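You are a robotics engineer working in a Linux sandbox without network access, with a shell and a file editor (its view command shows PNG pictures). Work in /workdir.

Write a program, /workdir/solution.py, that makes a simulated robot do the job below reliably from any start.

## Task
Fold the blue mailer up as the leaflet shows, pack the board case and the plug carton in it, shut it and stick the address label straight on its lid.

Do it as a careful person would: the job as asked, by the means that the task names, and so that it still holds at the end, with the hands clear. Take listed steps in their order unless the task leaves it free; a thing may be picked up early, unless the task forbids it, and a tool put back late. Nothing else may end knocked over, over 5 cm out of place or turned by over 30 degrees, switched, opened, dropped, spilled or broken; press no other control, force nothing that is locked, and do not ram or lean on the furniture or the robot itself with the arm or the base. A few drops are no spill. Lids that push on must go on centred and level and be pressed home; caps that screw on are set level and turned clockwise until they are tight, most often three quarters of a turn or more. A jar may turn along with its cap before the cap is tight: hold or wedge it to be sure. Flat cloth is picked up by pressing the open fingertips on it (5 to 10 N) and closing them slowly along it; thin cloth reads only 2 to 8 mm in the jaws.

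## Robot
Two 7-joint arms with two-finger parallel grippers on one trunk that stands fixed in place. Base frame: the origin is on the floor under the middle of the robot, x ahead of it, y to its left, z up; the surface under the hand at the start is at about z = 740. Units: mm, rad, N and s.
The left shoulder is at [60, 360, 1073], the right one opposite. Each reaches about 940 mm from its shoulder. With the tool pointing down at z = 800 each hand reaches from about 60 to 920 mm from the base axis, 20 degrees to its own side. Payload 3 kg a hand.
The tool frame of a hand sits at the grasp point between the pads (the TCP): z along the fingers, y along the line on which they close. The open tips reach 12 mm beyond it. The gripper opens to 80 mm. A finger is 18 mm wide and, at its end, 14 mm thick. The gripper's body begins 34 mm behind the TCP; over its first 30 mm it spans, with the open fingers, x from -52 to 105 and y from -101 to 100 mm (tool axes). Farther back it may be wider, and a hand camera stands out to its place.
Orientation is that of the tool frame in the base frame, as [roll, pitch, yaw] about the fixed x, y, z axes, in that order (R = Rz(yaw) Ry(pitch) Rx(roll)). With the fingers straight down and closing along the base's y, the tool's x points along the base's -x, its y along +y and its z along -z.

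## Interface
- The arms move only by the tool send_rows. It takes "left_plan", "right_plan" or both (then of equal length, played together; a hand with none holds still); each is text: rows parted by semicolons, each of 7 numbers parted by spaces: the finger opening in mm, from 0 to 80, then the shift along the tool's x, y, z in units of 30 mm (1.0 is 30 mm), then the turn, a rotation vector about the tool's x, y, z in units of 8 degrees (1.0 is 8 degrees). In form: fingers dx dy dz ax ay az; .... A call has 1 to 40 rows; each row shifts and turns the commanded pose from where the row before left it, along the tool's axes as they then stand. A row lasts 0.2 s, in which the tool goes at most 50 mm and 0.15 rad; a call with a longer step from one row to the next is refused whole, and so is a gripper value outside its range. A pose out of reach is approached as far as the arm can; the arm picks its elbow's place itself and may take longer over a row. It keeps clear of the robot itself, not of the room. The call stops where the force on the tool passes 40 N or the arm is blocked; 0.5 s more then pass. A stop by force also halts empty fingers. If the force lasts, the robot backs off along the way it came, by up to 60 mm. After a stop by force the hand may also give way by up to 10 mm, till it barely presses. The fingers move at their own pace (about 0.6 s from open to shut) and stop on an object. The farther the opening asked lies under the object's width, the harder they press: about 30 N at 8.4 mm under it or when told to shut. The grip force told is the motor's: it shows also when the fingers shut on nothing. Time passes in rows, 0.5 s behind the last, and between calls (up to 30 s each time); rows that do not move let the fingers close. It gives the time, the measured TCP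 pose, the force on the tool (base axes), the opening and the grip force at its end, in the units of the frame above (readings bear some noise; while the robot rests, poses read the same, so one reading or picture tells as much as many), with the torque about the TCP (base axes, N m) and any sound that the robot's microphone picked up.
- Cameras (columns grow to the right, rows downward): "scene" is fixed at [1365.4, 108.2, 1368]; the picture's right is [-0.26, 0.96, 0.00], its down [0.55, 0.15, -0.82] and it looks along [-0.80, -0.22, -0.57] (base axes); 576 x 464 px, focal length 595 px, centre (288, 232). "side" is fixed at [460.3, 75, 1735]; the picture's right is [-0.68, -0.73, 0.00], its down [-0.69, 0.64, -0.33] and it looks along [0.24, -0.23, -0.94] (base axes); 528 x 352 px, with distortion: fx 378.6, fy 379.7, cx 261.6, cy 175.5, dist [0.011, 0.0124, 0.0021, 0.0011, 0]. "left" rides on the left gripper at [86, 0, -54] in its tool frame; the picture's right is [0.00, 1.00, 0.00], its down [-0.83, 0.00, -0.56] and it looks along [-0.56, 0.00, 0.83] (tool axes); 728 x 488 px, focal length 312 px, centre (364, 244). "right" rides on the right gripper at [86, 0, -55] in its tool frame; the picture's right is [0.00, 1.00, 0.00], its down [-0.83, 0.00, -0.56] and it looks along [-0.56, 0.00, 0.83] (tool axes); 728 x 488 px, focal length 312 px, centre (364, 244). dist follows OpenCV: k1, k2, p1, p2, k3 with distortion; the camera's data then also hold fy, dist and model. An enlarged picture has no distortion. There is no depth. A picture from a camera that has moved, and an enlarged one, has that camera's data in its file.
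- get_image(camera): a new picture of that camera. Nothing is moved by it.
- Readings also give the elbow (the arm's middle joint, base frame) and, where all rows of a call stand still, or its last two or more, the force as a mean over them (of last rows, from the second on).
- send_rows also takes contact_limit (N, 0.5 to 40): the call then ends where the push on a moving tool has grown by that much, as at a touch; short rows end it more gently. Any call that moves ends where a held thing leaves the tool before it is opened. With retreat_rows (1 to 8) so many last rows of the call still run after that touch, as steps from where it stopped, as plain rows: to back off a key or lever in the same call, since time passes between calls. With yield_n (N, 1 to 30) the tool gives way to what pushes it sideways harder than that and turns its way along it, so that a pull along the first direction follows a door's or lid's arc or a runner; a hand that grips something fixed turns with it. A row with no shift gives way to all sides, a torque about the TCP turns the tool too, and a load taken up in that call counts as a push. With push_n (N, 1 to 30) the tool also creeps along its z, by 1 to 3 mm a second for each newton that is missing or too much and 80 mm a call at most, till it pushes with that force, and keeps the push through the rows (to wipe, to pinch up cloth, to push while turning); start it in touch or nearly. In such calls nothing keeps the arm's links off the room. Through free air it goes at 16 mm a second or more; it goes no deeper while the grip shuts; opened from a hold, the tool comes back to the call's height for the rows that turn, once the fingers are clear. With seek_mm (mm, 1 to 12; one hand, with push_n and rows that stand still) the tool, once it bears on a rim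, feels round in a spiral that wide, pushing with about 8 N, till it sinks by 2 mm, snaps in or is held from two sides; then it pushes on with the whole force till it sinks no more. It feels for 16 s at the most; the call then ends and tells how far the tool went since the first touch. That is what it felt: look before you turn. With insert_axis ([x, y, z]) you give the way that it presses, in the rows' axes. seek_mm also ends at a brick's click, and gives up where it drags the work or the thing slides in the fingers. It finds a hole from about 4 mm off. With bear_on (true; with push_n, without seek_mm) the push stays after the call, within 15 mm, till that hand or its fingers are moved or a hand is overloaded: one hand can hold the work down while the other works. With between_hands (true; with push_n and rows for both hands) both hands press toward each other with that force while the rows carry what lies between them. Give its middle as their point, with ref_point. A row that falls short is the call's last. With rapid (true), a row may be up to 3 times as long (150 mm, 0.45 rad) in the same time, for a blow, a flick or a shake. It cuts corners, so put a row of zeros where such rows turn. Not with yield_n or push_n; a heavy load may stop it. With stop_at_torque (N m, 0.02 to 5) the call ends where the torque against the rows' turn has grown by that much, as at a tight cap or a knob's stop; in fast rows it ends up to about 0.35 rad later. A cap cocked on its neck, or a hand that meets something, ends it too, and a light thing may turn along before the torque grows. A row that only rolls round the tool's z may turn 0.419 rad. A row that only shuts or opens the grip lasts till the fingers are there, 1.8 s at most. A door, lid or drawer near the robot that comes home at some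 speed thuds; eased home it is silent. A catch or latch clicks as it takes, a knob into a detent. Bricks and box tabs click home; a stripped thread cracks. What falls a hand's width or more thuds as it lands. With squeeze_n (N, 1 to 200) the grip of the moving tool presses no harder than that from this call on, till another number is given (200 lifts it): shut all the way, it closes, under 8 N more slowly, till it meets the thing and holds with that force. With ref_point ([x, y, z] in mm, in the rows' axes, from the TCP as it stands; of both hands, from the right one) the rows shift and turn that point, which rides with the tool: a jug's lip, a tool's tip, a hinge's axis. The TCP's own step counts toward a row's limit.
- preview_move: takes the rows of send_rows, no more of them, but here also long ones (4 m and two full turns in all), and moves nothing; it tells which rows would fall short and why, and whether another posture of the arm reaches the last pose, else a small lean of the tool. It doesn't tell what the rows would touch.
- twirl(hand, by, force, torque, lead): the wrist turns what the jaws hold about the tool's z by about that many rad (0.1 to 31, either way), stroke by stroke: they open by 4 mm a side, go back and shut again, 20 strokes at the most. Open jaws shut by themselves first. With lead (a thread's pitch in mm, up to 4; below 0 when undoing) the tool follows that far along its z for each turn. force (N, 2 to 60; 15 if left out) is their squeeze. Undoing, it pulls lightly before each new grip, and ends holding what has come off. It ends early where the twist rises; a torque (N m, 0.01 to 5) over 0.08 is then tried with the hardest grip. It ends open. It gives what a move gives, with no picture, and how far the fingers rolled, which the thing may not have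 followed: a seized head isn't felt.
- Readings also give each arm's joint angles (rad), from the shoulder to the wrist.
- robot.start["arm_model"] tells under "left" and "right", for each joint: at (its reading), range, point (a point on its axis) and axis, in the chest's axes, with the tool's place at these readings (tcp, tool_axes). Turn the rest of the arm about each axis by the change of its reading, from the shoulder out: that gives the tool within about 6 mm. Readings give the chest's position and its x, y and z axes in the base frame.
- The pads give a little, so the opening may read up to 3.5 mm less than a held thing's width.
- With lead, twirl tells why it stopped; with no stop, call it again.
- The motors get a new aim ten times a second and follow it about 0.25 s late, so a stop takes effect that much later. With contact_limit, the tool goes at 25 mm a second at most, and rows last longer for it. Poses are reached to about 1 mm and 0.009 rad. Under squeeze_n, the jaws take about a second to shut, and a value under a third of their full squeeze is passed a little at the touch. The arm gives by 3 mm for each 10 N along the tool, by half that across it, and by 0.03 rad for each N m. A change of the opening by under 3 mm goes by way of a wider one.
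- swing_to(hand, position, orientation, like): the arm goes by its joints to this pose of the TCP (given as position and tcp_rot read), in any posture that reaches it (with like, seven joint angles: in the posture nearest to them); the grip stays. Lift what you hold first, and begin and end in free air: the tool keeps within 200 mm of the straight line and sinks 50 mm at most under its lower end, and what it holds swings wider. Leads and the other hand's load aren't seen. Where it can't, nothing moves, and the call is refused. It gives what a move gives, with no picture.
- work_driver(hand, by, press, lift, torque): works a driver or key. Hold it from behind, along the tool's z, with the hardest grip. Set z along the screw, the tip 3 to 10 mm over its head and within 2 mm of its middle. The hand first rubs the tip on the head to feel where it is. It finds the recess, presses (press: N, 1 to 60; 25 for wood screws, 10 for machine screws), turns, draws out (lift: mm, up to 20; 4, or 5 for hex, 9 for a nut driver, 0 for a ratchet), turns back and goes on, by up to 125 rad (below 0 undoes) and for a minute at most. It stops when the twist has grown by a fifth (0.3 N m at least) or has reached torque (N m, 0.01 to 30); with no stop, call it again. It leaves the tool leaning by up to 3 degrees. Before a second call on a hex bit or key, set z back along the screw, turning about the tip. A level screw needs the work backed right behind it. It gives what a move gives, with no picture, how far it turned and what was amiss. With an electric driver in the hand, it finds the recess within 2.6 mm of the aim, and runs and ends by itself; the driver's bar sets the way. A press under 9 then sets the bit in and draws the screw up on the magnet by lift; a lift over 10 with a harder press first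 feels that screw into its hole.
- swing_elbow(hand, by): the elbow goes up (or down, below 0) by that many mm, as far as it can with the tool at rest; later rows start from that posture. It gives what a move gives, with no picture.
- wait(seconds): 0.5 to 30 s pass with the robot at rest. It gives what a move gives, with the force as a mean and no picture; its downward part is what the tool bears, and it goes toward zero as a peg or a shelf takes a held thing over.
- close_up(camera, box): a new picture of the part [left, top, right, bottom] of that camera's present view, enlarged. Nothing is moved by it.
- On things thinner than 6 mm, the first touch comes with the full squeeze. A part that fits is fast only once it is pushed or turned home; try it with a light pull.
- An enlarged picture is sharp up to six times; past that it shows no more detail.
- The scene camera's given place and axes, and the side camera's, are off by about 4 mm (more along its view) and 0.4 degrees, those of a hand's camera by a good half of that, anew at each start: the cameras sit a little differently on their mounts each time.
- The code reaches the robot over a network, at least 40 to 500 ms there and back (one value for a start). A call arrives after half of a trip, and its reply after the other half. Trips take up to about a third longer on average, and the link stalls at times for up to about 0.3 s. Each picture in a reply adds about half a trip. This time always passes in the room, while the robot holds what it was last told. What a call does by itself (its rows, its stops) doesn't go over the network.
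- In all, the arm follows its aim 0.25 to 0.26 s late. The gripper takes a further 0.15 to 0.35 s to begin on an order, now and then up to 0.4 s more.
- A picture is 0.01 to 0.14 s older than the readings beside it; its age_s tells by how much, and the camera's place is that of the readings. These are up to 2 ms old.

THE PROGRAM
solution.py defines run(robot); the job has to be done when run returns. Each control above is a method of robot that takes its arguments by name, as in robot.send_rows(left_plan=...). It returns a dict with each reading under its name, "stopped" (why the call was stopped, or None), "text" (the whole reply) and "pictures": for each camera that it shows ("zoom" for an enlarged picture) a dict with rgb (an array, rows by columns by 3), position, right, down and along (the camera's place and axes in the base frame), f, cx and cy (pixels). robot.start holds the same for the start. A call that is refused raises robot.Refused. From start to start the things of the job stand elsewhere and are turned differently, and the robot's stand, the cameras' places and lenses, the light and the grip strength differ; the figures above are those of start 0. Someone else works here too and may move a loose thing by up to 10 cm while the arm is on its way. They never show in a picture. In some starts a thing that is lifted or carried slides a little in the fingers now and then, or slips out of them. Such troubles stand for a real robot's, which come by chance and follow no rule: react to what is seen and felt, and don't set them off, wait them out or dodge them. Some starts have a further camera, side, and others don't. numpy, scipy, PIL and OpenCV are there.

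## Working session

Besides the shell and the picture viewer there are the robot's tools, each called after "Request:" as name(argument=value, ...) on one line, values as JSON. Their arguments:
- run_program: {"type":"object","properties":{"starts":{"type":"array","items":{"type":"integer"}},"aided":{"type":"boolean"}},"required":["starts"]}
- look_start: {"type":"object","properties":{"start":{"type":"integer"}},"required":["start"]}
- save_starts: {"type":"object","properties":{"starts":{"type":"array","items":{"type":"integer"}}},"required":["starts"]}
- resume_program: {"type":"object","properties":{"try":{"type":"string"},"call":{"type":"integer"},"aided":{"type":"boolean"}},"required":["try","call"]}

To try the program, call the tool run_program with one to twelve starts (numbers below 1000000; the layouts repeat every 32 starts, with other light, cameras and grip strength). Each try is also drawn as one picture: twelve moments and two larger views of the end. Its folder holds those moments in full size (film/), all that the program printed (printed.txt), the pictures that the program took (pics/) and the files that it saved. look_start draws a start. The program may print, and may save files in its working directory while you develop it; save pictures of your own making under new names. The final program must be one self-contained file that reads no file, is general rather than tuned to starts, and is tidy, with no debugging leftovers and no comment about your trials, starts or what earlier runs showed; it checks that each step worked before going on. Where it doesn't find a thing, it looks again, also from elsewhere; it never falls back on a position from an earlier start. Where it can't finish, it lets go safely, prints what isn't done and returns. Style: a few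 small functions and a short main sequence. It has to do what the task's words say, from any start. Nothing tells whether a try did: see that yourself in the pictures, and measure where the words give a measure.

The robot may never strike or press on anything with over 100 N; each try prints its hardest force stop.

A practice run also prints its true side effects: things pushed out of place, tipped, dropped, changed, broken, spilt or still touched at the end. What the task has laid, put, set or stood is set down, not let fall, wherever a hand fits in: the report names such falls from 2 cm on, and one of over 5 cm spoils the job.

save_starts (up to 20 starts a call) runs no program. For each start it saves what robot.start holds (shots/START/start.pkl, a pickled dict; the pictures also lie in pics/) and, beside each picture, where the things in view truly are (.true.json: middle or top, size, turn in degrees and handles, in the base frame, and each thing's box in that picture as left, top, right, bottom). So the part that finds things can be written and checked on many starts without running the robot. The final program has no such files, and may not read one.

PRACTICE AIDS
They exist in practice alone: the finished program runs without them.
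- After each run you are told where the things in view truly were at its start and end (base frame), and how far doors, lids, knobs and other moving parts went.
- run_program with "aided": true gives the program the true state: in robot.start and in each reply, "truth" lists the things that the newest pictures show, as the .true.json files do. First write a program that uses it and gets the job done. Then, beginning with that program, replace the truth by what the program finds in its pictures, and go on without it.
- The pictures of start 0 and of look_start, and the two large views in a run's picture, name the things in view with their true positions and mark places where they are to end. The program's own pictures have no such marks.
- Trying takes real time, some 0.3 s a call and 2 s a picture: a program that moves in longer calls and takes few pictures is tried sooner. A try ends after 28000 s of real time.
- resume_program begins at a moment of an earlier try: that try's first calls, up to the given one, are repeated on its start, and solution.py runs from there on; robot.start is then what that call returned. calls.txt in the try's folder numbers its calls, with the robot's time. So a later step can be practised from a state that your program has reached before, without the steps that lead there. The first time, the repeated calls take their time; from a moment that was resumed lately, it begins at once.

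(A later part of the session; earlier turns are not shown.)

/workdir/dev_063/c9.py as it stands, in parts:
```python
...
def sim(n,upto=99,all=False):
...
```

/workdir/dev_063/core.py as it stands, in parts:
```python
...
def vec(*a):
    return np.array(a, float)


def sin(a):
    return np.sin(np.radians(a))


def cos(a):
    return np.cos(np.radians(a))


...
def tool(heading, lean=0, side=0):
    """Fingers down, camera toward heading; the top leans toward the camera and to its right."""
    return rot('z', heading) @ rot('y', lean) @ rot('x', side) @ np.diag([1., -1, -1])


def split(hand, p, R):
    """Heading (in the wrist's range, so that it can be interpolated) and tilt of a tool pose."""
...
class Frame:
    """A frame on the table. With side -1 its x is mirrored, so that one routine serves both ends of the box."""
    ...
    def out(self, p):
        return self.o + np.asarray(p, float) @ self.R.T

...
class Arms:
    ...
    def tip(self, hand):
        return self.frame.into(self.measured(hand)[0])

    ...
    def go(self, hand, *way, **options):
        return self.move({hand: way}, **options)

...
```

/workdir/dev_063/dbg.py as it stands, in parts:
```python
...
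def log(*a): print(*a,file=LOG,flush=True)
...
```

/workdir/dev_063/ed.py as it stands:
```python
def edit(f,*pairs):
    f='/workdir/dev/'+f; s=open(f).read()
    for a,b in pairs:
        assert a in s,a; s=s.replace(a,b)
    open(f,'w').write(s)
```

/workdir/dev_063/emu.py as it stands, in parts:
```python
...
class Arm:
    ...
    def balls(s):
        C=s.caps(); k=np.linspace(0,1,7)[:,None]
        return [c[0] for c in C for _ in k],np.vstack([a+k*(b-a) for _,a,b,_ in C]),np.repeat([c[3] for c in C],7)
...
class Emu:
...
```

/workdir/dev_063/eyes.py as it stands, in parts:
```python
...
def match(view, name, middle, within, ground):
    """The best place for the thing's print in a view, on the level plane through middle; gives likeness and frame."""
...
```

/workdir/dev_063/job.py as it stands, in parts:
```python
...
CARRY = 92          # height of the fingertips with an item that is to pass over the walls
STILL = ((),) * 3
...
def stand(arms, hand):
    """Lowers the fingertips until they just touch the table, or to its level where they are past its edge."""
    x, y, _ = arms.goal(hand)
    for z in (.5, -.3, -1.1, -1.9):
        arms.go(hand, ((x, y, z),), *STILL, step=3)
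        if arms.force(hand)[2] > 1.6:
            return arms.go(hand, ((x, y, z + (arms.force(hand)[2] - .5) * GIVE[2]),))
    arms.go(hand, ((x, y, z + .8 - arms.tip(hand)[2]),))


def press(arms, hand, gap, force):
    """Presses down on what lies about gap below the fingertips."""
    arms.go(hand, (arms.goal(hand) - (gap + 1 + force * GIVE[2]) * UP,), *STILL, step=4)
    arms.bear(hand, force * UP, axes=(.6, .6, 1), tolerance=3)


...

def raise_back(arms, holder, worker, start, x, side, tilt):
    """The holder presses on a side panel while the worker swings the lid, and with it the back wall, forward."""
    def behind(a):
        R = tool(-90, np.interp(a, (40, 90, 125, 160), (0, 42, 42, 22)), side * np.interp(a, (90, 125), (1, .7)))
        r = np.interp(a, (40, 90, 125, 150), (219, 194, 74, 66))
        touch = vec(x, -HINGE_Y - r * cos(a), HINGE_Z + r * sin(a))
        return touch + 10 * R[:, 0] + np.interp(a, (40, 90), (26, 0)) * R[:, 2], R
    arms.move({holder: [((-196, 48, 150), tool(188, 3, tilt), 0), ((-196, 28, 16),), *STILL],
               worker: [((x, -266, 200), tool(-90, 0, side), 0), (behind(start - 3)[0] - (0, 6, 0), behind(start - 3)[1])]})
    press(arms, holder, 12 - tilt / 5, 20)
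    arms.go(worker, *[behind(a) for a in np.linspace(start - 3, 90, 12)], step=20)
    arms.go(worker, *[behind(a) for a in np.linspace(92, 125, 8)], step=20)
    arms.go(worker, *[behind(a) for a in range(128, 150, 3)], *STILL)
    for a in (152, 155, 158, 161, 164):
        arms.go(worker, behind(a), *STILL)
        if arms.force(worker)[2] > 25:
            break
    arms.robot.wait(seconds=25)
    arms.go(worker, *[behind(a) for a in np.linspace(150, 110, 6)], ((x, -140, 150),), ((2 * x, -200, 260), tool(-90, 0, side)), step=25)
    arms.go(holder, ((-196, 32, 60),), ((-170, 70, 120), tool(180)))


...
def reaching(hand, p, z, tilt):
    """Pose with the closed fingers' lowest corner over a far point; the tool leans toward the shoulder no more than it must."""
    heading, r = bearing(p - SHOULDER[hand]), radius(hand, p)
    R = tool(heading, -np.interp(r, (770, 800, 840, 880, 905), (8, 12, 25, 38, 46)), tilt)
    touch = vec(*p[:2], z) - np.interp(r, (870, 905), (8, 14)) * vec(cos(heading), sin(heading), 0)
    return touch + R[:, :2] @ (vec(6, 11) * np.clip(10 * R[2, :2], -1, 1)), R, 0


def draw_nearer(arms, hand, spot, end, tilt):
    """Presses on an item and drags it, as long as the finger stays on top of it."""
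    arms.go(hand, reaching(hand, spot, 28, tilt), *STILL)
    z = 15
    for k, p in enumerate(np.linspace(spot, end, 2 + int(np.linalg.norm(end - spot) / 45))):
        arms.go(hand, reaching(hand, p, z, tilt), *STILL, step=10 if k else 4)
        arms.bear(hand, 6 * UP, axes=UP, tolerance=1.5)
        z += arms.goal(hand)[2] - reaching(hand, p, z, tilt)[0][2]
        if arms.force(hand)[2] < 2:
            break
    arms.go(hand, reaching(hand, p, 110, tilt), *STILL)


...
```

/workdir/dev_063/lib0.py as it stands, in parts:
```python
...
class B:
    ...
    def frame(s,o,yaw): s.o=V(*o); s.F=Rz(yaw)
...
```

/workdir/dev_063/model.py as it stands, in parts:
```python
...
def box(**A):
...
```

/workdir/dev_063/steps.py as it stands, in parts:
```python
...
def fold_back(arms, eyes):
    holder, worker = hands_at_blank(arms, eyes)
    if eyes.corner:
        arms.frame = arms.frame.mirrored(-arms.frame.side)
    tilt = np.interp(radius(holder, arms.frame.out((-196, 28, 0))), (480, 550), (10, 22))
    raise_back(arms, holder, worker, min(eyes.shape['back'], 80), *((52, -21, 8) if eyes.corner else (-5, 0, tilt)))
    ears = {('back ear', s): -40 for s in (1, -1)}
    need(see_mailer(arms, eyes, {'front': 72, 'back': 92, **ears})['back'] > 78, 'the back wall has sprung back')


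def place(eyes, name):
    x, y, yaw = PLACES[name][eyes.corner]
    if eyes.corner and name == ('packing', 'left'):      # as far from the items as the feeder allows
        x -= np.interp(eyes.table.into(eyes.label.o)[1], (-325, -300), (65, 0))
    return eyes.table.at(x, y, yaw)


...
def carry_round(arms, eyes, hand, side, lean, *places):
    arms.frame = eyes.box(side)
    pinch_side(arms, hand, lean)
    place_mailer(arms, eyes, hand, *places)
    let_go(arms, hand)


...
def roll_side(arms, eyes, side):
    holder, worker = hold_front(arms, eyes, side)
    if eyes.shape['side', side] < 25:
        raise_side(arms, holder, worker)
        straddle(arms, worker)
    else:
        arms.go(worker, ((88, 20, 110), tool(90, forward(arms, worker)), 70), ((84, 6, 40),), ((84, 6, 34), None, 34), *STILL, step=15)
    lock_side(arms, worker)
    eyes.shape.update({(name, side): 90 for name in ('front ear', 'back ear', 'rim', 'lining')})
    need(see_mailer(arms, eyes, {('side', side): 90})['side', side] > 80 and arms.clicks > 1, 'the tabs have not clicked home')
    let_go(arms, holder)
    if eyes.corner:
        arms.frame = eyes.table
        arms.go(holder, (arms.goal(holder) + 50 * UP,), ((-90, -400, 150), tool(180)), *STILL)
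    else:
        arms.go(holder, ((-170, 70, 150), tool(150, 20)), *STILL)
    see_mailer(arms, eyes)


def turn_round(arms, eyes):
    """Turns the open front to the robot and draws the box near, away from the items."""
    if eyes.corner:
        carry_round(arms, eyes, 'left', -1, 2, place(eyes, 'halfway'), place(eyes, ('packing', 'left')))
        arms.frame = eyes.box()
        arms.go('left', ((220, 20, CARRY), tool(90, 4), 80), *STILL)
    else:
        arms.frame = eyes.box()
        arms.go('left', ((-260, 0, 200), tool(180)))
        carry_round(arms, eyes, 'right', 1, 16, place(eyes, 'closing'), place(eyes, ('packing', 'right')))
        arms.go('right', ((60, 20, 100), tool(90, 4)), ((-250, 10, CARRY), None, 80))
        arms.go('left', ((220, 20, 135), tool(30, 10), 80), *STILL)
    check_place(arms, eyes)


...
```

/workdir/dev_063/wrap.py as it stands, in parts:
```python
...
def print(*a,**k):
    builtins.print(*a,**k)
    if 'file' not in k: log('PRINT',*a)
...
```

View /workdir/runs/063_start46/film/08_210s.png

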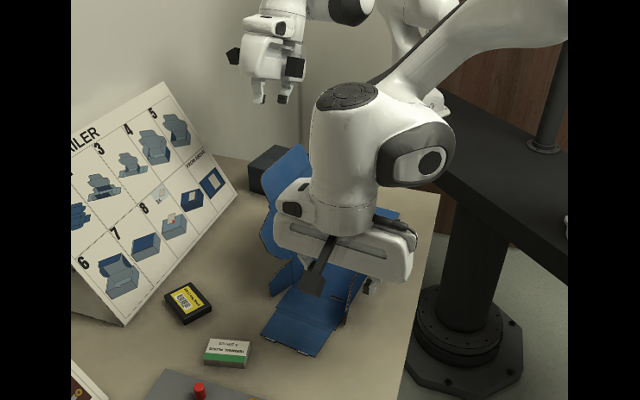

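```bash
cd /workdir; ./lg 59 'SEE|STEP|PRINT' 250 | cut -c1-250 | head -14;  ./lc 59 20 40 150 | grep -v SEE | head -18
```

```text
STEP 0 survey() call 0 t0 
SEE blank True cpu2 (507,349,62) err(-1,-2,0.1) q[0.93]  || 
SEE blank True cpu3 (508,351,62) err(-0,-0,0.1) q[0.93]  || 
SEE address label cpu2 (490,88,68) err(0,1,-0.2) [0.82, 0.47, 0.82]
STEP 1 fold_front() call 16 t18 table [273.4 306.3] 45
SEE mailer True cpu1 (507,351,62) err(-1,-0,0.2) q[0.85] front=-0 back=0 lid=-1 flap=2 || 
SEE mailer True cpu1 (516,349,57) err(-1,-1,0.2) q[0.88] front=15 back=31 lid=-1 flap=1 || B=30 F=14 ebr=1 efr=1
PRINT Trouble in raising the front wall: the front wall has sprung back
SEE mailer True cpu1 (516,349,57) err(-1,-1,0.2) q[0.95] front=15 back=31 lid=-1 flap=1 side+=0 side-=1 || B=30 F=14 ebr=1 efr=1
STEP 1 fold_front() call 67 t136 table [273.4 306.3] 45
SEE mailer True cpu1 (516,349,57) err(-1,-1,0.2) q[0.73] front=14 back=31 lid=-1 flap=1 side+=0 side-=1 || B=30 F=14 ebr=1 efr=1
SEE mailer True cpu1 (521,348,55) err(-0,-1,0.1) q[0.8] front=88 back=31 lid=-1 flap=1 side+=0 side-=1 || B=30 F=88 ebr=1 efl=-13 efr=-13
STEP 2 fold_back() call 93 t206 
SEE mailer True cpu5 (519,350,55) err(0,0,0.6) q[0.58, 0.58] front=87 back=87 lid=-21 flap=-1 backE+=-21 side+=0 backE-=-20 side-=1 || B=87 F=88 L=-22 T=-1 ebl=-22 ebr=-38 efl=-13 efr=-13
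#21 crease_back t32 L[24 133 7] g0 f[-0 0 0] R[-39 -75 14] g0 f[0 -0 0] 
#22 stand<crease_back t34 L[23 133 0] g0 f[0 -0 -0] 
#23 stand<crease_back t35 L[25 134 0] g0 f[-0 0 4 ] 
#24 stand<crease_back t36 L[25 134 0] g0 f[0 0 0] 
#25 press<crease_back t38 R[-39 -73 7] g0 f[-5 1 8] M[508,351,742]/62/0 
#26 bear<press t39 R[-39 -73 6] g0 f[-2 1 9] 
#27 bear<press t40 R[-39 -73 6] g0 f[-0 0 12] 
#28 bear<press t42 R[-39 -73 6] g0 f[-1 1 14] 
#29 lift_edge<crease_back t44 L[24 129 0] g0 f[0 -0 -0] fr[-1 1 14] 
#30 nudge<lift_edge t45 L[24 128 0] g0 f[-1 5 3] fr[-1 1 13] 
#31 nudge<lift_edge t46 L[24 127 0] g0 f[2 9 2] fr[-1 0 14] 
#32 lift_edge<crease_back t49 L[25 104 82] g0 f[1 6 2] fr[-1 0 14] B=26 F=7 M[514,348,767]/62/26 
#33 lift_edge<crease_back t52 L[24 134 0] g0 f[0 -0 0] fr[-1 0 14] B=5 F=1 M[509,351,747]/62/5 
#34 lift_edge<crease_back t54 L[24 128 1] g0 f[-0 0 1] fr[-2 -1 14] 
#35 nudge<lift_edge t55 L[24 126 1] g0 f[0 -0 -0] fr[-2 0 14] 
#36 nudge<lift_edge t56 L[25 124 0] g0 f[1 5 1 ] fr[-2 -1 14] M[509,351,746]/62/5 
#37 lift_edge<crease_back t61 L[24 -30 152] g0 f[-2 3 1] fr[1 -2 12] B=81 F=10 Or=2 M[552,329,797]/61/81 
#38 crease_back t63 L[25 151 60] g0 f[0 -0 -0] fr[-1 0 14] B=34 F=1 M[518,347,773]/61/34 
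```

```bash
cd /workdir; ./lg 59 'SEE|STEP|PRINT' 250 | sed -n '15,22p' | cut -c1-260;  ./lc 59 39 56 150 | grep -v SEE | cut -c1-130; ./lg 59 'raise_side|straddle|lock_side' 190 | head -24 | sed -E 's/([0-9])\.[0-9]?([] ])/\1\2/g; s/<roll_side//; s/q\[[^]]*\]//'
```

```text
STEP 3 turn_ears_in(1,) call 114 t273 
SEE mailer True cpu4 (510,376,54) err(-0,1,0.4) q[0.43, 0.43] front=88 back=82 lid=-22 flap=-1 backE+=-21 side+=0 backE-=-20 side-=1 || B=82 F=90 L=-22 T=-1 ebl=-22 ebr=-20 efl=-13 efr=-13
SEE mailer True cpu4 (508,378,55) err(1,1,-0.2) q[0.5, 0.5] front=72 back=76 lid=-22 flap=1 frontE+=101 backE+=70 side+=0 backE-=-20 side-=1 || B=76 F=90 L=-21 T=-1 ebl=86 ebr=-20 efl=83 efr=-13 wl=-22
STEP 4 roll_side(1,) call 145 t354 
SEE mailer True cpu4 (508,375,55) err(-0,-2,-0.5) q[0.41, 0.41] front=88 back=82 lid=-21 flap=3 frontE+=90 backE+=90 side+=80 backE-=-20 side-=1 || B=83 F=90 Il=72 Ir=1 L=-21 Ol=50 Or=1 T=-1 Tl=35 Tr=1 ebl=86 ebr=-19 efl=86 efr=-13 wl=-21
PRINT Trouble in rolling the first side wall: the tabs have not clicked home
SEE mailer True cpu4 (507,376,54) err(-1,-1,-0.6) q[0.5, 0.5] front=87 back=81 lid=-20 flap=3 frontE+=90 backE+=90 side+=92 backE-=-20 side-=2 || B=83 F=88 Il=72 Ir=1 L=-21 Ol=50 Or=1 T=-1 Tl=35 Tr=1 ebl=86 ebr=-19 efl=85 efr=-13 wl=-21 wr=-1
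STEP 4 roll_side(1,) call 190 t441 
#39 raise_front t67 L[25 104 41] g0 f[0 -0 -0] R[-55 10 58] g0 f[0 0 0] 
#40 raise_front t71 L[25 105 28] g0 f[1 1 -2] R[-55 12 18] g0 f[-1 0 9] B=32 F=13 Or=4 M[514,350,757]/59/10 ebr=2 
#41 press<raise_front t72 fl[0 1 -4] R[-53 12 8] g0 f[0 0 11] F=33 M[516,351,749]/58/4 efr=2 
#42 bear<press t74 fl[0 1 -3] R[-53 12 7] g0 f[1 1 12] M[516,351,748]/58/4 
#43 bear<press t75 fl[1 2 -4] R[-53 12 6] g0 f[-2 0 13] F=36 Or=2 M[516,351,744]/58/1 
#44 bear<press t76 fl[1 1 -3] R[-53 12 6] g0 f[0 -0 14] M[516,351,743]/58/1 
#45 bear<press t77 fl[0 0 -3] R[-53 12 5] g0 f[-0 0 15] F=38 M[516,351,741]/58/0 
#46 raise_front t82 L[25 106 29] g0 f[-0 0 -0] fr[1 0 16] F=17 M[517,351,741]/57/0 
#47 raise_front t85 R[-56 -31 14] g0 f[0 0 -0] M[517,350,741]/57/0 
#48 press<raise_front t87 R[-54 -32 5] g0 f[-5 0 10] 
#49 bear<press t88 R[-54 -32 4] g0 f[-8 1 14] B=30 
#50 bear<press t89 R[-54 -32 4] g0 f[-4 0 17] 
#51 bear<press t90 R[-54 -32 4] g0 f[-5 0 18] 
#52 bear<press t92 R[-54 -32 4] g0 f[-2 1 19] 
#53 raise_front t97 L[25 30 12] g0 f[0 2 1] fr[-2 0 20] F=14 
#54 raise_front t98 L[25 30 12] g0 f[1 3 0] fr[-3 0 18] 
#55 raise_front wait 
#56 raise_front t122 L[24 125 89] g0 f[-0 -0 0] fr[1 1 18] 
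#146 raise_side t361 R[-67 55 42] g3 f[0 -1 -0] Or=5 Tr=2 M[507,375,760]/55/9  
#147 raise_side t364 L[230 6 23] g0 f[0 0 -0]   
#148 raise_side t366 L[218 6 22] g0 f[3 -1 0] fr[-3 1 0] M[506,375,759]/55/8  
#149 raise_side t368 L[208 6 23] g0 f[3 -0 0] R[-62 55 34] g3 f[-5 2 4] Il=11 Ol=14 Or=1 Tl=12 M[507,375,741]/55/0  
#150 raise_side t371 L[171 5 64] g0 f[1 0 0] fr[-4 1 4] Il=13 Ol=34 Tl=21 M[508,375,741]/55/0  
#151 raise_side t375 L[106 5 82] g0 f[0 -0 1] fr[-4 0 5] Il=4 Ol=85 Tl=12 M[508,375,742]/55/0 ebl=88 efl=89  
#152 raise_side t377 L[100 4 77] g70 f[0 -0 1] fr[-2 2 4] Il=13 Ol=90 Tl=44 M[508,375,741]/55/0 ebl=93  
#153 raise_side t379 L[87 2 58] g70 f[0 -0 2] fr[-2 1 3] B=78 Il=23 Tl=68 ebl=99  
#154 straddle t381 L[88 4 47] g70 f[-0 -0 3] fr[-1 1 3] Il=50 Tl=64 ebl=97  
#155 straddle t383 L[78 5 47] g46 f[0 1 1] fr[0 1 3] Il=57 Ol=87 M[509,375,741]/55/0 ebl=89  
#156 straddle t385 L[80 5 39] g37 f[-1 -0 0] fr[0 0 3] Il=79 Tl=60  
#157 straddle t386 L[83 5 35] g29 f[-2 -0 3] fr[1 0 5] Il=95 Ol=89 Tl=56 M[509,376,741]/55/0  
#158 lock_side t388 L[84 5 34] g24 f[0 -0 -1 ] Il=106 Tl=52 M[509,375,742]/55/0 stopped in row 6 (left hand): the held thing left the tool; the commanded pose is now the
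#159 lock_side t390 R[-61 54 34] g3 f[-3 -1 6]   
#160 lock_side t391 L[84 5 34] g24 f[1 -0 1] fr[-4 -3 7] M[509,376,741]/55/0  
#161 lock_side t393 L[86 6 33] g18 f[2 -0 2] fr[-4 -1 7] B=80 Il=113 M[509,376,742]/55/0  
#162 lock_side t394 L[86 6 32] g23 f[-2 0 -2 ] fr[3 -1 0] Tl=49 stopped in row 5 (left hand): the held thing left the tool; the commanded pose is now the measured one 
#163 lock_side t396 R[-60 55 34] g3 f[0 -2 4] Il=119 M[509,376,742]/55/1  
#164 lock_side t397 L[87 6 33] g14 f[-3 0 -0] fr[2 -1 6] Tl=51 M[509,377,742]/55/0  
#165 lock_side t398 L[88 5 34 ] g14 f[-2 0 1] M[508,377,742]/55/0 stopped in row 5 (left hand): the held thing left the tool; the commanded pose is now the measured one 
#166 lock_side t400 R[-60 55 34] g3 f[0 -1 5] Tl=54 M[509,377,742]/55/0  
#167 lock_side t401 L[88 5 33] g12 f[0 -0 1] fr[0 -2 5] M[509,377,741]/55/0  
#168 lock_side t403 L[88 5 33] g12 f[-4 3 0 ] fr[3 -1 5] Il=122 Tl=56 M[508,377,742]/54/0  
#169 lock_side t405 L[90 5 33] g9 f[-1 3 0] fr[2 0 6] Il=120 Tl=60  
```

```bash
cd /workdir; ./lc 59 170 190 170 | grep -v SEE; echo; ./lg 50 'raise_side|straddle|lock_side' 190 | sed -n '5,24p' | sed -E 's/([0-9])\.[0-9]?([] ])/\1\2/g; s/<roll_side//; s/q\[[^]]*\]//; s/M\[[^ ]*//' | cut -c1-120; ls runs/063_start59/film
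```

```text
#170 lock_side t407 L[90 5 33] g8 f[0 1 0] fr[1 -1 5] M[508,377,741]/54/0 
#171 lock_side t408 L[90 5 33] g9 f[-3 3 1] fr[2 1 5] B=82 M[508,377,742]/54/0 
#172 lock_side t411 L[89 5 33 ] g11 f[-5 0 0] fr[4 0 5] Tl=58 M[509,377,742]/55/0 
#173 lock_side t413 L[90 6 33] g9 f[-4 0 0] fr[5 0 6] Tl=60 
#174 lock_side t418 L[87 5 73] g0 f[0 0 0] fr[0 0 6] Il=77 Ol=50 Tl=37 M[508,377,741]/55/0 ebl=86 efl=86 
#175 lock_side t419 L[86 5 67] g0 f[-0 -1 5 ] fr[1 -2 5] Il=81 
#176 lock_side t420 L[86 5 67] g0 f[-1 -0 7] fr[2 -1 5] 
#177 lock_side t422 L[86 5 66] g0 f[-1 2 13] fr[2 -1 4] Il=83 
#178 lock_side t423 L[86 5 66] g0 f[-1 2 14] fr[3 -1 5] 
#179 lock_side t425 L[87 5 66] g0 f[-1 2 19] fr[2 -2 4] Il=85 Tl=35 
#180 lock_side t427 L[168 49 148] g60 f[-0 0 0 ] fr[-3 0 6] Il=72 
PRINT Trouble in rolling the first side wall: the tabs have not clicked home
#184 back_off t433 L[564 545 149] g72 f[-0 -0 0] fr[1 1 4] 
#185 back_off t435 L[564 545 149] g80 f[1 -0 0] fr[-1 -3 6] M[508,377,741]/55/0 
#186 back_off t438 R[426 360 34] g15 f[-0 -0 -0] F=88 
#187 back_off t441 R[404 328 99] g80 f[0 -0 0] 
STEP 4 roll_side(1,) call 190 t441 

#120 raise_side t335 L[208 5 24] g0 f[3 -0 1] R[-61 59 34] g3 f[-6 1 6] Il=12 Ol=12 Or=1 Tl=12   
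#121 raise_side t339 L[169 5 65] g0 f[1 -0 1] fr[-5 1 6] Il=14 Ol=32 Tl=26   
#122 raise_side t343 L[106 5 84] g0 f[1 -0 0] fr[-3 1 8] Il=4 Ol=83 Tl=16  ebl=88 efl=89  
#123 raise_side t345 L[99 5 76] g70 f[-0 -2 2] fr[-2 2 7] Il=13 Ol=90 Tl=45  ebl=90  
#124 raise_side t348 L[85 3 57] g70 f[0 -1 0] fr[-2 1 5] Il=11 Tl=80  
#125 straddle t350 L[87 6 47 ] g70 f[-0 -1 1] fr[-2 1 7] B=84 Il=22 Tl=89  
#126 straddle t352 L[77 6 47] g46 f[0 -0 1] fr[0 0 6] B=86 Il=20 Tl=95  ebl=92  
#127 straddle t354 L[79 6 38] g37 f[-2 0 1] fr[0 0 6] Il=37 Ol=88 Tl=98 ebl=89  
#128 straddle t356 L[82 5 34] g28 f[-0 0 1] fr[-1 1 6] Il=52  
#129 lock_side t358 L[83 5 32] g24 f[0 0 2] fr[0 0 6] Il=61 Ol=90   
#130 lock_side t360 L[84 5 33] g20 f[0 -1 4] fr[0 1 7] Il=77 Tl=86 efl=91  
#131 lock_side t362 L[86 6 33] g18 f[-1 0 0] Il=89 Tl=78  efl=89 stopped in row 5 (left hand): the held thing left the t
#132 lock_side t363 fl[-2 -1 2] R[-59 57 34] g3 f[1 0 7] Il=92   
#133 lock_side t365 L[86 5 33] g15 f[-1 0 -0] fr[0 0 8]   
#134 lock_side t367 L[87 4 33] g12 f[-2 0 4] fr[0 1 8] Il=103 Tl=71   
#135 lock_side t369 L[88 5 33] g12 f[-6 -1 2] fr[5 1 5] Il=114 Tl=66   
#136 lock_side t371 L[90 5 32] g9 f[-4 1 0] fr[3 -1 8] Il=100 Tl=80   
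#137 lock_side t374 L[90 5 32] g9 f[-0 0 0] fr[2 0 7]   
#138 lock_side t375 L[90 6 33] g10 f[0 1 2 ] fr[2 0 8] Tl=82  heard: click, click | 
#139 lock_side t381 L[85 6 74] g0 f[0 0 -0] fr[-4 -1 8] Il=98   
00_0s.png
01_29s.png
02_46s.png
03_88s.png
04_125s.png
05_168s.png
06_219s.png
07_310s.png
08_375s.png
09_490s.png
10_538s.png
11_581s.png
```

```bash
cd /workdir; ./sm 063 28 | cut -c1-900 | grep -v "left the tool\|^46\|^59" | head -30; cat > /tmp/dr.py <<'E'
import glob,re,numpy as np
for d in sorted(glob.glob('/workdir/runs/06[0-3]_start*')):
    L=open(d+'/log.txt').read().split('\n'); cur=[]; prev=None; out=[]
    for l in L:
        m=re.match(r'SEE (board case|plug carton) cpu\d+ \((-?\d+),(-?\d+)',l)
        if m:
            p=np.array([int(m[2]),int(m[3])])
            if cur and len(out)<4:
                h=cur[0][0]; sh=np.array([60,360 if h=='L' else -360]); F=[c[2] for c in cur if c[2][2]>2]
                out.append(f"{m[1][:1]}{h} r{np.linalg.norm(prev-sh):.0f} y{prev[1]} f{np.round(F[-1]).astype(int) if F else 0} {np.linalg.norm(cur[-1][1][:2]-cur[0][1][:2]):.0f}>{np.linalg.norm(p-prev):.0f}")
            cur=[]; prev=p
        m=re.match(r'#\d+ (?:bear<)?draw_nearer\S* t\d+ ([LR])\[([^\]]*)\] g\d+ f\[([^\]]*)\]',l)
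        if m: cur.append((m[1],np.array(m[2].split(),float),np.array(m[3].split(),float)))
    if out: print(d[-11:],' | '.join(out))
E
python3 /tmp/dr.py
```

```text
2.raise_back 21/23/20/20/29/25/26/19  4.lock_side 17/18/19/18/0/16/33/19  4.roll_side 1/1/1/1/0/0/30/2  11.hold_wall_down 27/29/0/27/0/26/0/27  11.swing_lid 28/27/0/27/0/26/0/26  11.tuck_flap 25/29/0/29/0/28/0/24
36: Trouble in packing the board case: the board case has slipped out of the fingers
40: Trouble in raising the front wall: the front wall has sprung back
40: Trouble in packing the plug carton: the plug carton does not come within reach
40: Trouble in packing the plug carton: the plug carton does not come within reach
40: Trouble in packing the plug carton: the plug carton does not come within reach
40: Not done: packing the plug carton, turning the wings in, shutting the lid, sticking the label on
42: #54 raise_front limit at 40 N (the readings are from after the stop); the commanded pose is no
50: #64 raise_back limit at 40 N (the readings are from after the stop); the commanded pose is no
50: #65 raise_back forearm leant on something, up to 19 N | stops so far: 1, the hardest at 40 N
50: #66 raise_back forearm leant on something, up to 19 N | stops so far: 1, the hardest at 40 N
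50: #228 pinch_side forearm leant on something, up to 8 N | stops so far: 1, the hardest at 40 N
50: #229 pinch_side forearm leant on something, up to 9 N | stops so far: 1, the hardest at 40 N
50: #230 slide forearm leant on something, up to 9 N | stops so far: 1, the hardest at 40 N
50: #232 slide limit at 40 N (the readings are from after the stop); the commanded pose is no
/060_start0 bR r856 y-260 f[2 1 6] 94>92 | pR r807 y-142 f[0 2 6] 40>38
/060_start7 pL r854 y14 f[-1 -1  6] 96>31 | pL r826 y11 f[1 0 5] 63>57
/060_start9 pL r894 y-48 f[0 0 7] 139>136
061_start48 pL r870 y-41 f[ 4 -1  6] 111>91 | pL r813 y-74 f[ 2 -2  5] 44>43
061_start56 bR r800 y-256 f[1 0 5] 28>30 | pR r811 y-125 f[-4  2  6] 51>48
061_start63 bR r788 y-322 f[4 0 5] 17>18 | pR r865 y-191 f[2 1 6] 102>103
062_start35 bR r786 y-219 f[4 0 6] 24>17 | pL r859 y14 f[ 3 -2  6] 91>89
062_start38 pL r849 y35 f[ 3 -2  5] 80>78
062_start43 pR r777 y-91 f[1 3 6] 131>84 | pR r712 y-162 f[2 4 6] 47>41
062_start57 bR r802 y-258 f[4 0 5] 36>31 | pL r909 y-67 f[ 3 -2  6] 136>129 | pL r787 y-45 f[ 1 -1  6] 20>19
062_start79 bR r805 y-169 f[2 0 7] 37>34 | pR r855 y-58 f[1 2 5] 175>175
062_start80 pL r870 y-40 f[0 1 6] 110>111
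062_start95 bR r788 y-324 f[3 0 5] 18>17 | pR r864 y-192 f[3 2 7] 133>138
063_start36 pL r800 y75 f[3 0 5] 36>33
063_start37 pR r821 y-89 f[2 3 6] 138>135
063_start40 pR r811 y-107 f[-3 -1  6] 43>1 | pR r810 y-107 f[-5 -1  7] 42>0 | pR r810 y-107 f[-4  0  7] 42>0 | pR r810 y-107 f[-2 -1  6] 39>0
063_start42 pR r879 y-126 f0 5>83 | pR r908 y-43 f[3 3 7] 198>204
063_start62 pR r835 y-60 f[-3 -1  5] 42>5 | pR r831 y-63 f[0 3 6] 80>38 | pR r800 y-95 f[2 4 7] 123>122
```

```bash
cd /workdir; Q=1 ./lc 42 51 57 220; Q=1 ./lc 50 60 67 230;  Q=1 ./lc 50 227 236 230 | grep -v SEE
```

```text
#51 raise_front t105 L[55 31 20] g0 f[-10 8 19] fr[-3 -3 20] F=146 M[641,-14,741]/-8/0 efl=-25 efr=-25 
#52 raise_front wait M[642,-14,741]/-8/0 efl=-28 efr=-28
#53 raise_front t129 L[54 125 88] g0 f[-0 0 -1 ] fr[-1 -2 20] F=87 efl=-13 efr=-13 
#54 raise_front t130 R[-4 -32 4] g70 f[0 -0 0] stopped in row 2 (right hand): the force on the tool passed its limit at 40 N (the readings are from after the stop)
#55 raise_front t135 R[-4 -45 205] g70 f[-0 -0 0] M[642,-14,742]/-8/0 
#56 raise_front t140 R[-0 -200 260] g70 f[-0 -0 -0] 
#60 bear<press t153 L[-195 28 3] g0 f[6 1 18 ] fr[-1 4 5] 
#61 bear<press t155 L[-195 28 3] g0 f[5 -0 18] fr[0 6 5] 
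#62 bear<press t156 L[-195 28 3] g0 f[1 0 16] fr[-1 4 6] 
#63 raise_back t162 fl[3 1 18] R[52 -65 188] g0 f[-0 -0 1 ] q[0 0 0 1 0 0 -1] L=9 Ol=-2 T=2 M[510,376,742]/46/1 
#64 raise_back t164 fl[2 0 2] R[51 -34 135] g14 f[-0 -4 2 ] q[0 1 0 1 0 0 -1] B=102 L=3 Ol=0 T=-37 M[509,377,741]/45/0 stopped in row 9 (right hand): the force on the tool passed its limit at 40 N (the readings are from after the 
#65 raise_back t166 L[-197 29 3] g0 f[2 -0 16] fr[2 -4 0] M[509,377,742]/45/0 the left forearm leant on something, up to 19 N | 
#66 raise_back t169 fl[-5 3 20] R[54 -20 56] g0 f[0 -0 2] q[0 1 0 1 0 0 -1] B=126 M[509,378,742]/45/0 the left forearm leant on something, up to 19 N | 
#67 raise_back t172 fl[-6 3 20] R[52 -6 40] g0 f[5 0 15] B=144 L=5 M[509,378,741]/45/0 ebr=-14 
STEP 7 turn_round() call 227 t597 
#228 pinch_side<carry_round t603 L[88 20 44 ] g40 f[-0 -0 0] L=4 M[442,357,742]/-72/0 the left forearm leant on something, up to 8 N | 
#229 pinch_side<carry_round t604 L[88 19 42] g9 f[3 -2 1] M[441,356,742]/-73/0 the left forearm leant on something, up to 9 N | 
#230 slide<place_mailer t610 L[96 42 42] g9 f[0 2 3] q[-0 0 0 2 -0 0 -1] L=1 M[516,362,742]/2/0 the left forearm leant on something, up to 9 N | 
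#231 slide<place_mailer t612 L[90 19 42 ] g9 f[0 0 5] M[529,363,741]/15/0 
#232 slide<place_mailer t617 L[89 24 41] g9 f[-0 0 0] M[452,351,741]/93/0 stopped in row 20 (left hand): the force on the tool passed its limit at 40 N (the readings are from after the stop)
#233 slide<place_mailer t619 R[362 44 149] g46 f[-0 0 -0] M[452,352,742]/93/0 
#234 slide<place_mailer t620 L[88 19 42 ] g9 f[-0 -1 2 ] M[451,353,742]/97/0 
#235 let_go<carry_round t624 L[89 32 112] g46 f[0 0 0] q[0 -0 -0 2 -0 0 0] M[450,354,741]/98/0 
#236 turn_round t627 L[219 20 91] g80 f[0 0 0] q[0 0 -0 2 0 0 -0] 
```

```bash
cd /workdir; ./lg 40 'lock_side|roll_side ' 200 | grep -E 'fl\[[^]]*[0-9]{2}' | sed -E 's/([0-9])\.[0-9]?([] ])/\1\2/g; s/<roll_side//; s/M\[[^ ]*//' | cut -c1-170 | head; ./lg 50 'take|board case|PRINT' 170 | head -12;  ./lg 36 'take|board case|PRINT| pack' 170 | head -16
```

```text
STEP 8 pack('board case', -29, 54) call 239 t627 
SEE board case cpu2 (767,508,48) err(-1,-0,0.5) [0.78, 0.74, 0.29]
SEE board case cpu2 (768,507,49) err(0,-1,0.8) [0.76, 0.88, 0.25]
#252 take<pack t651 L[762.2 501.6 29.8] g80 f[0.4 -0.6 0.2] C[708,529,748]/-130/0  
#253 take<pack t653 L[762.6 501.8 17.7] g80 f[-1. -0.7 1.4]  stopped in row 4 (left hand): touch
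PRINT Trouble in packing the board case: the fingers have met something
STEP 8 pack('board case', -29, 54) call 260 t662 
SEE board case cpu2 (707,529,51) err(-1,-0,1.0) [0.77, 0.74, 0.29]
SEE board case cpu1 (707,528,51) err(-1,-1,1.0) [0.78, 0.89, 0.33]
#277 take<pack t697 L[702. 521. 29.] g80 f[0.4 -0.1 0.1]   
#278 take<pack t699 L[703.5 524. 6.9] g80 f[-0.5 -1.2 0.5]   
#279 take<pack t701 L[703.8 524. 5.7] g53 f[0.3 0.1 -0.6] C[708,529,749]/-130/0  
STEP 8 pack('board case', -29, 54) call 223 t535 
SEE board case cpu2 (792,-231,128) err(-1,1,0.0) [0.77, 0.25, 0.84]
SEE board case cpu1 (793,-231,128) err(0,1,-0.2) [0.78, 0.22, 0.91]
#236 take<pack t556 R[790.1 -225.1 30.4] g80 f[0.4 0.8 -0.4]   
#237 take<pack t558 R[788.5 -225.4 5.5] g80 f[0.1 0.3 -0.3]   
#238 take<pack t560 R[788.5 -225.6 5.5] g53 f[0.2 0.9 0. ] C[793,-232,749]/-52/0  
#239 take<pack t563 R[788.4 -226.6 92.6] g0 f[0.3 -0.7 0.7] C[778,-226,748]/-59/0 stopped in row 8 (right hand): the held thing left the tool; the commanded pose is now t
#240 take<pack t564 R[789.2 -225.1 92.3] g0 f[0.7 -0.6 1.2]   
#241 pack t569 R[-254.3 10.9 91.5] g0 f[0.5 -1. 0.6] q[0.6 0.1 -0.3 2.7 0. 0.3 0.2]   
PRINT Trouble in packing the board case: the board case has slipped out of the fingers
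STEP 8 pack('board case', -29, 54) call 248 t576 
SEE board case cpu2 (778,-226,121) err(0,0,0.2) [0.78, 0.25, 0.83]
SEE board case cpu1 (779,-225,121) err(1,1,-0.2) [0.77, 0.25, 0.91]
#262 take<pack t597 R[775.4 -218.5 30.8] g80 f[0. 0. 0.3]   
#263 take<pack t599 R[775.3 -217.9 5.9] g80 f[1. 0.3 0.1]   
#264 take<pack t601 R[775.2 -218. 5.9] g53 f[-0.4 0.5 -0.6] C[780,-225,749]/-60/0  
```

```bash
cd /workdir; ./lg 50 '^#(230|231|232|234|235|236) ' 260 | grep -o '^#[0-9]*\|q\[[^]]*\]' | tr '\n' ' '; echo; ./lg 40 '^#' 400 | awk '/lock_side|roll_side/' | grep -E '\[[^]]*[ -][23][0-9](\.[0-9])?[ ]*\]' | grep -E 'f[lr]?\[[^]]*[23][0-9]' | sed -E 's/([0-9])\.[0-9]?([] ])/\1\2/g; s/<roll_side//; s/M\[[^ ]*//' | cut -c1-170 | head -8; ls runs/063_start50/film; grep -n "^232\|^233" runs/063_start50/calls.txt | cut -c1-300
```

```text
#230 q[-0.3 0.2 0.2 2.8 -0. 0.1 -1.6] #231 #232 #234 #235 q[0.7 -0.1 -0.4 2.8 -0.1 0.4 0.5] #236 q[0.3 0.1 -0.8 2.8 0.3 0.3 -0.7] 
00_0s.png
01_80s.png
02_248s.png
03_432s.png
04_636s.png
05_729s.png
06_815s.png
07_933s.png
08_1063s.png
09_1143s.png
10_1233s.png
11_1259s.png
232:232 617.0 s send_rows
233:233 618.6 s send_rows
```

```bash
cd /workdir; ./lg 40 'lock_side|roll_side ' 400 | python3 -c "
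import sys,re,numpy as np
for l in sys.stdin:
    fs=[np.linalg.norm([float(x) for x in m.split()]) for m in re.findall(r'f[lr]?\[([^\]]*)\]',l)]
    if fs and max(fs)>19: print(l[:170].strip())
"; cd dev; export OMP_NUM_THREADS=1 OPENBLAS_NUM_THREADS=1; cat > c17.py <<'E'
from c9 import *
import c9
# holder's clearance from the swinging lid
o=Emu.wait
def wait(s,seconds):
    if seconds==25:
        f=sys._getframe(1).f_locals; A=f['arms']; n,P,r=s.arm[f['holder']].balls(); best=(99,)
        for B in range(80,166,6):
            C=Frame(A.frame.o,A.frame.yaw).out(np.vstack(list(model.box(B=B).values()))[::3]); C=C[C[:,2]>790]
            D=cdist(P,C).min(1)-r
            if D.min()<best[0]: best=(round(D.min()),B,n[D.argmin()])
        print('holder',f['holder'],best,np.round(s.arm[f['holder']].q,1),end=' ')
    return o(s,seconds)
Emu.wait=wait
for n in sys.argv[1:]: sim(int(n),3)
E
python3 c17.py 14 18 27 30 0 9 16 25 31| grep -v fold_front | cut -c1-200
```

```text
holder left (-16, 116, 'wrist') [-0.3  0.8  0.3  1.8 -0.2  0.6 -2.5] == 14 t179 calls 43
[]
holder left (-6, 98, 'wrist') [-0.1  0.7 -0.2  2.   0.6  0.5 -3.2] == 18 t184 calls 46
[]
holder left (-14, 104, 'wrist') [-0.1  0.6 -0.2  2.2  0.7  0.4 -3.1] == 27 t181 calls 44
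[]
holder right (18, 146, 'cam') [-0.1  0.5  0.3  2.3  0.   0.5 -1. ] == 30 t172 calls 42
[]
  fold_back raise_back: arms=31(palm/wrist#32) joint=9(lq6#32) feeder=4(r.palm#29) card=-20(l.wrist#33) cardh=-14(l.cam#33)
holder left (19, 146, 'cam') [ 0.5  0.6  0.4  2.4  0.5 -0.2  0.6] == 0 t171 calls 41
[]
holder left (19, 146, 'cam') [ 0.5  0.7  0.4  2.2  0.6 -0.1  0.2] == 9 t170 calls 40
[]
holder left (19, 146, 'cam') [ 0.8  0.7  0.3  2.3  0.4 -0.2  0.7] == 16 t170 calls 40
[]
  fold_back raise_back: label=9(l.palm#30)
holder left (19, 146, 'cam') [ 0.9  0.7  0.1  2.2  0.4 -0.2  1. ] == 25 t172 calls 41
[]
holder left (19, 146, 'cam') [ 0.9  0.7  0.1  2.1  0.4 -0.1  1. ] == 31 t172 calls 41
[]
```

```bash
cd /workdir/dev; cat > /tmp/e1.py <<'E'
from ed import edit
edit('job.py',("def raise_back(arms, holder, worker, start, x, side, tilt):","def raise_back(arms, holder, worker, start, x, side, lean, tilt):"),
("tool(188, 3, tilt)","tool(188, lean, tilt)"),
("    press(arms, holder, 12 - tilt / 5, 20)","    press(arms, holder, 12 - tilt / 5 - lean / 10, 20)"),
("""    arms.go(hand, ((x, y, z + .8 - arms.tip(hand)[2]),))""","""    arms.go(hand, ((x, y, z + .5 - arms.tip(hand)[2] + arms.off[hand][2]),), *STILL)"""),
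("""    R = tool(heading, -np.interp(r, (770, 800, 840, 880, 905), (8, 12, 25, 38, 46)), tilt)
    touch = vec(*p[:2], z) - np.interp(r, (870, 905), (8, 14)) * vec(cos(heading), sin(heading), 0)
""","""    R = tool(heading, -np.interp(r, (762, 792, 832, 872, 891), (8, 12, 25, 38, 46)), tilt)
    touch = vec(*p[:2], z) - np.clip(r - 891, 0, 20) * vec(cos(heading), sin(heading), 0)
"""),
('''    """Presses on an item and drags it, as long as the finger stays on top of it."""
    arms.go(hand, reaching(hand, spot, 28, tilt), *STILL)
    z = 15
    for k, p in enumerate(np.linspace(spot, end, 2 + int(np.linalg.norm(end - spot) / 45))):
''','''    """Presses on an item, behind its middle so that it does not tip, and drags it as long as the finger stays on top."""
    length, z = np.linalg.norm(end - spot), 15
    way = np.linspace(spot, end, 2 + int(length / 45)) + 5 * (spot - end) / length
    arms.go(hand, reaching(hand, way[0], 28, tilt), *STILL)
    for k, p in enumerate(way):
'''))
edit('steps.py',("((52, -21, 8) if eyes.corner else (-5, 0, tilt))","((52, -21, 16, 12) if eyes.corner else (-5, 0, 3, tilt))"),
("{'front': 72, 'back': 92, **ears}","{'front': 72, 'back': 92, 'lid': 0, **ears}"))
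E
PYTHONPATH=$PYTHONPATH:. python3 /tmp/e1.py; export OMP_NUM_THREADS=1 OPENBLAS_NUM_THREADS=1; python3 c17.py 14 18 27 | grep -v fold_front | cut -c1-200; grep -h "raise_back" -A1 /workdir/runs/063_start{50,59}/log.txt | grep -E "L=|ebr" | sed -E 's/([0-9])\.[0-9]?([] ])/\1\2/g; s/<fold_back//; s/M\[[^ ]*//; s/q\[[^]]*\]//' | cut -c1-150 | head -20
```

```text
holder left (35, 116, 'wrist') [-0.4  0.9  0.4  1.6 -0.   0.8 -2.6] == 14 t179 calls 43
[]
holder left (35, 140, 'cam') [-0.2  0.7 -0.2  1.9  0.6  0.8 -3.2] == 18 t184 calls 46
[]
holder left (35, 140, 'cam') [-0.2  0.6 -0.2  2.   0.7  0.7 -3.2] == 27 t181 calls 44
[]
#63 raise_back t162 fl[3 1 18] R[52 -65 188] g0 f[-0 -0 1 ]  L=9 Ol=-2 T=2   
#64 raise_back t164 fl[2 0 2] R[51 -34 135] g14 f[-0 -4 2 ]  B=102 L=3 Ol=0 T=-37  stopped in row 9 (right hand): the force on the tool passed its lim
#67 raise_back t172 fl[-6 3 20] R[52 -6 40] g0 f[5 0 15] B=144 L=5  ebr=-14  stops so far: 1, the hardest at 40 N
#68 raise_back t174 fl[-5 2 20] R[52 -4 37] g0 f[4 1 16] B=148 ebr=-24  stops so far: 1, the hardest at 40 N
#69 raise_back t176 fl[-5 2 19] R[52 -3 35] g0 f[5 0 18 ] B=150 ebr=-32  stops so far: 1, the hardest at 40 N
#70 raise_back t178 fl[-5 4 20] R[52 -1 33] g0 f[4 0 18] B=152 F=83 L=1 ebr=-41  stops so far: 1, the hardest at 40 N
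#71 raise_back t179 fl[-6 3 20] R[52 -1 30] g0 f[4 1 19] B=154 F=81 L=-2 ebr=-52  stops so far: 1, the hardest at 40 N
#75 raise_back t214 L[-169 70 117] g0 f[-0 0 -1 ] L=2 T=-18   stops so far: 1, the hardest at 40 N
#101 raise_back t229 fl[4 1 19] R[51 -62 190] g0 f[-0 -0 1] B=86 L=8  
#102 raise_back t232 fl[5 0 18] R[51 -21 57] g0 f[1 -2 3] B=133 L=-29   the left forearm leant on something, up to 8 N
#103 raise_back t235 fl[5 1 19] R[50 -16 39 ] g0 f[-1 -11 11] B=144 L=-39  ebl=-14 ebr=-14  the left forearm leant on something, up to 7 N
#104 raise_back t236 fl[4 0 20] R[50 -14 35] g0 f[-1 -11 10] B=146 L=-41  ebr=-21  the left forearm leant on something, up to 4 N
#105 raise_back t237 fl[4 -1 19] R[50 -14 33] g0 f[3 -12 12 ] B=148 L=-43 ebr=-27  
#106 raise_back t239 fl[4 1 19] R[49 -12 31] g0 f[1 -13 14] B=150 ebr=-33  
#107 raise_back t240 fl[4 0 17] R[49 -12 30] g0 f[2 -14 16] ebr=-38  the left forearm leant on something, up to 11 N
#111 raise_back t273 L[-171 71 121] g0 f[0 -0 0 ] B=87 L=-22 ebl=-22  the left forearm leant on something, up to 13 N
```

```bash
cd /workdir/dev; cat > /tmp/e1.py <<'E'
from ed import edit
edit('job.py',("((-170, 70, 120), tool(180)))","((-170, 70, 120), tool(180, lean - 3)))"))
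edit('steps.py',("""        carry_round(arms, eyes, 'left', -1, 2, place(eyes, 'halfway'), place(eyes, ('packing', 'left')))
        arms.frame = eyes.box()
        arms.go('left', ((220, 20, CARRY), tool(90, 4), 80), *STILL)
""","""        carry_round(arms, eyes, 'left', -1, 12, place(eyes, 'halfway'))
        arms.frame = eyes.box()
        arms.go('left', ((60, 160, 120), tool(90, 4), 80), *STILL)
"""),("((-90, -400, 150), tool(180))","((-140, -420, 170), tool(180))"))
E
PYTHONPATH=$PYTHONPATH:. python3 /tmp/e1.py; cd ..; W=1300 dev/em 18 27 14 8 25 9 5 30| sed 's/fold_front[^=]*=[^ ]* //g; s/table=1(..palm#2.)//'
```

```text
== 18 t1054 calls 356['l', 'l']  roll_side1 straddle: card=8(l.wrist#88) roll_side1 lock_side: card=-2(l.wrist#89) roll_side1 roll_side: arms=36(shoulder/wrist#110) turn_ears_in-1 slide: card=9(l.wrist#113) turn_ears_in-1 fold_ears: joint=5(lq7#129) roll_side-1 raise_side: jump=-91(lq1#136) joint=2(lq7#136) turn_round pinch_side: card=13(l.wrist#181) turn_round slide: card=10(l.wrist#183) pack54 let_go: jump=-47(lq3#196) joint=11(lq4#196) pack54 leave_front: joint=11(lq4#198) pack54 put_in: jump=-58(lq5#222) turn_wings_in grip_front: joint=9(lq4#261) turn_wings_in pinch_front: joint=10(lq4#262) shut_lid swing_lid: arms=37(wrist/wrist#288) shut_lid crease_flap: arms=32(wrist/wrist#289) shut_lid tuck_flap: arms=31(wrist/wrist#308) stick_label stick_label: arms=13(shoulder/wrist#320) stick_label peel_label: arms=23(shoulder/wrist#321)
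== 27 t1018 calls 331['l', 'l']  roll_side1 raise_side: carton=3(l.fing#73) roll_side1 straddle: card=13(l.wrist#82) roll_side1 lock_side: card=1(l.wrist#83) turn_ears_in-1 slide: card=9(l.wrist#107) roll_side-1 raise_side: jump=-96(lq1#130) joint=1(lq7#130) turn_round pinch_side: card=12(l.wrist#164) turn_round slide: card=10(l.wrist#166) pack54 fetch: cardh=-14(l.palm#181) shut_lid swing_lid: arms=40(wrist/wrist#262) shut_lid crease_flap: arms=22(wrist/wrist#266) shut_lid tuck_flap: arms=24(wrist/wrist#283)
== 14 t1101 calls 371['l', 'l']  turn_ears_in-1 slide: card=10(l.wrist#101) roll_side-1 raise_side: joint=4(lq7#125) turn_round pinch_side: card=11(l.wrist#158) turn_round slide: card=10(l.wrist#160) pack54 fetch: card=14(l.wrist#172) pack54 draw_nearer: card=12(l.fore#174) shut_lid crease_flap: arms=19(wrist/wrist#293) shut_lid tuck_flap: arms=34(wrist/wrist#313)
== 8 t1003 calls 330['r', 'r']  turn_ears_in1 fold_ears: feeder=9(r.fing#54) pack40 fetch: joint=11(rq7#201) pack40 draw_nearer: joint=11(rq7#202)
== 25 t1003 calls 323['r', 'l']  turn_ears_in1 fold_ears: feeder=10(r.fing#54) roll_side1 let_go: card=11(l.wrist#100)
== 9 t1007 calls 328['r', 'l']  roll_side1 raise_side: joint=12(rq7#67) roll_side1 let_go: card=11(l.wrist#98) shut_lid crease_flap: arms=7(wrist/wrist#269) shut_lid tuck_flap: arms=40(wrist/wrist#282)
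== 5 t1016 calls 338['r', 'r']  pack40 fetch: joint=6(rq7#199) pack40 draw_nearer: joint=6(rq7#200)
== 30 t1123 calls 413['r', 'r']  fold_back raise_back: arms=31(palm/wrist#32) joint=9(lq6#32) feeder=4(r.palm#29) card=-20(l.wrist#33) cardh=-14(l.cam#33) turn_ears_in1 hold_front: joint=7(lq1#44) turn_ears_in1 pinch_front: joint=1(lq1#45) card=3(l.wrist#45) turn_ears_in1 slide: joint=5(lq1#49) card=13(l.wrist#49) roll_side1 let_go: joint=6(lq1#101) roll_side1 roll_side: joint=6(lq1#103) turn_ears_in-1 fold_ears: joint=0(lq1#123) roll_side-1 raise_side: joint=1(lq1#150) roll_side-1 straddle: joint=0(lq1#154) roll_side-1 lock_side: joint=0(lq1#171) turn_round turn_round: joint=2(lq1#209) pack54 stand_by: joint=1(lq1#210) pack40 fetch: joint=7(rq7#243) pack40 draw_nearer: joint=8(rq7#244) turn_wings_in grip_front: joint=0(lq1#292) turn_wings_in pinch_front: joint=1(lq1#294) turn_wings_in fold_wing: joint=0(lq1#285) turn_wings_in let_go: joint=1(lq1#308) shut_lid hold_wall_down: joint=5(lq1#314) shut_lid press_lid: joint=9(lq1#344) stick_label lay_label: joint=0(lq1#364) stick_label rub_label: joint=0(lq1#376)
```

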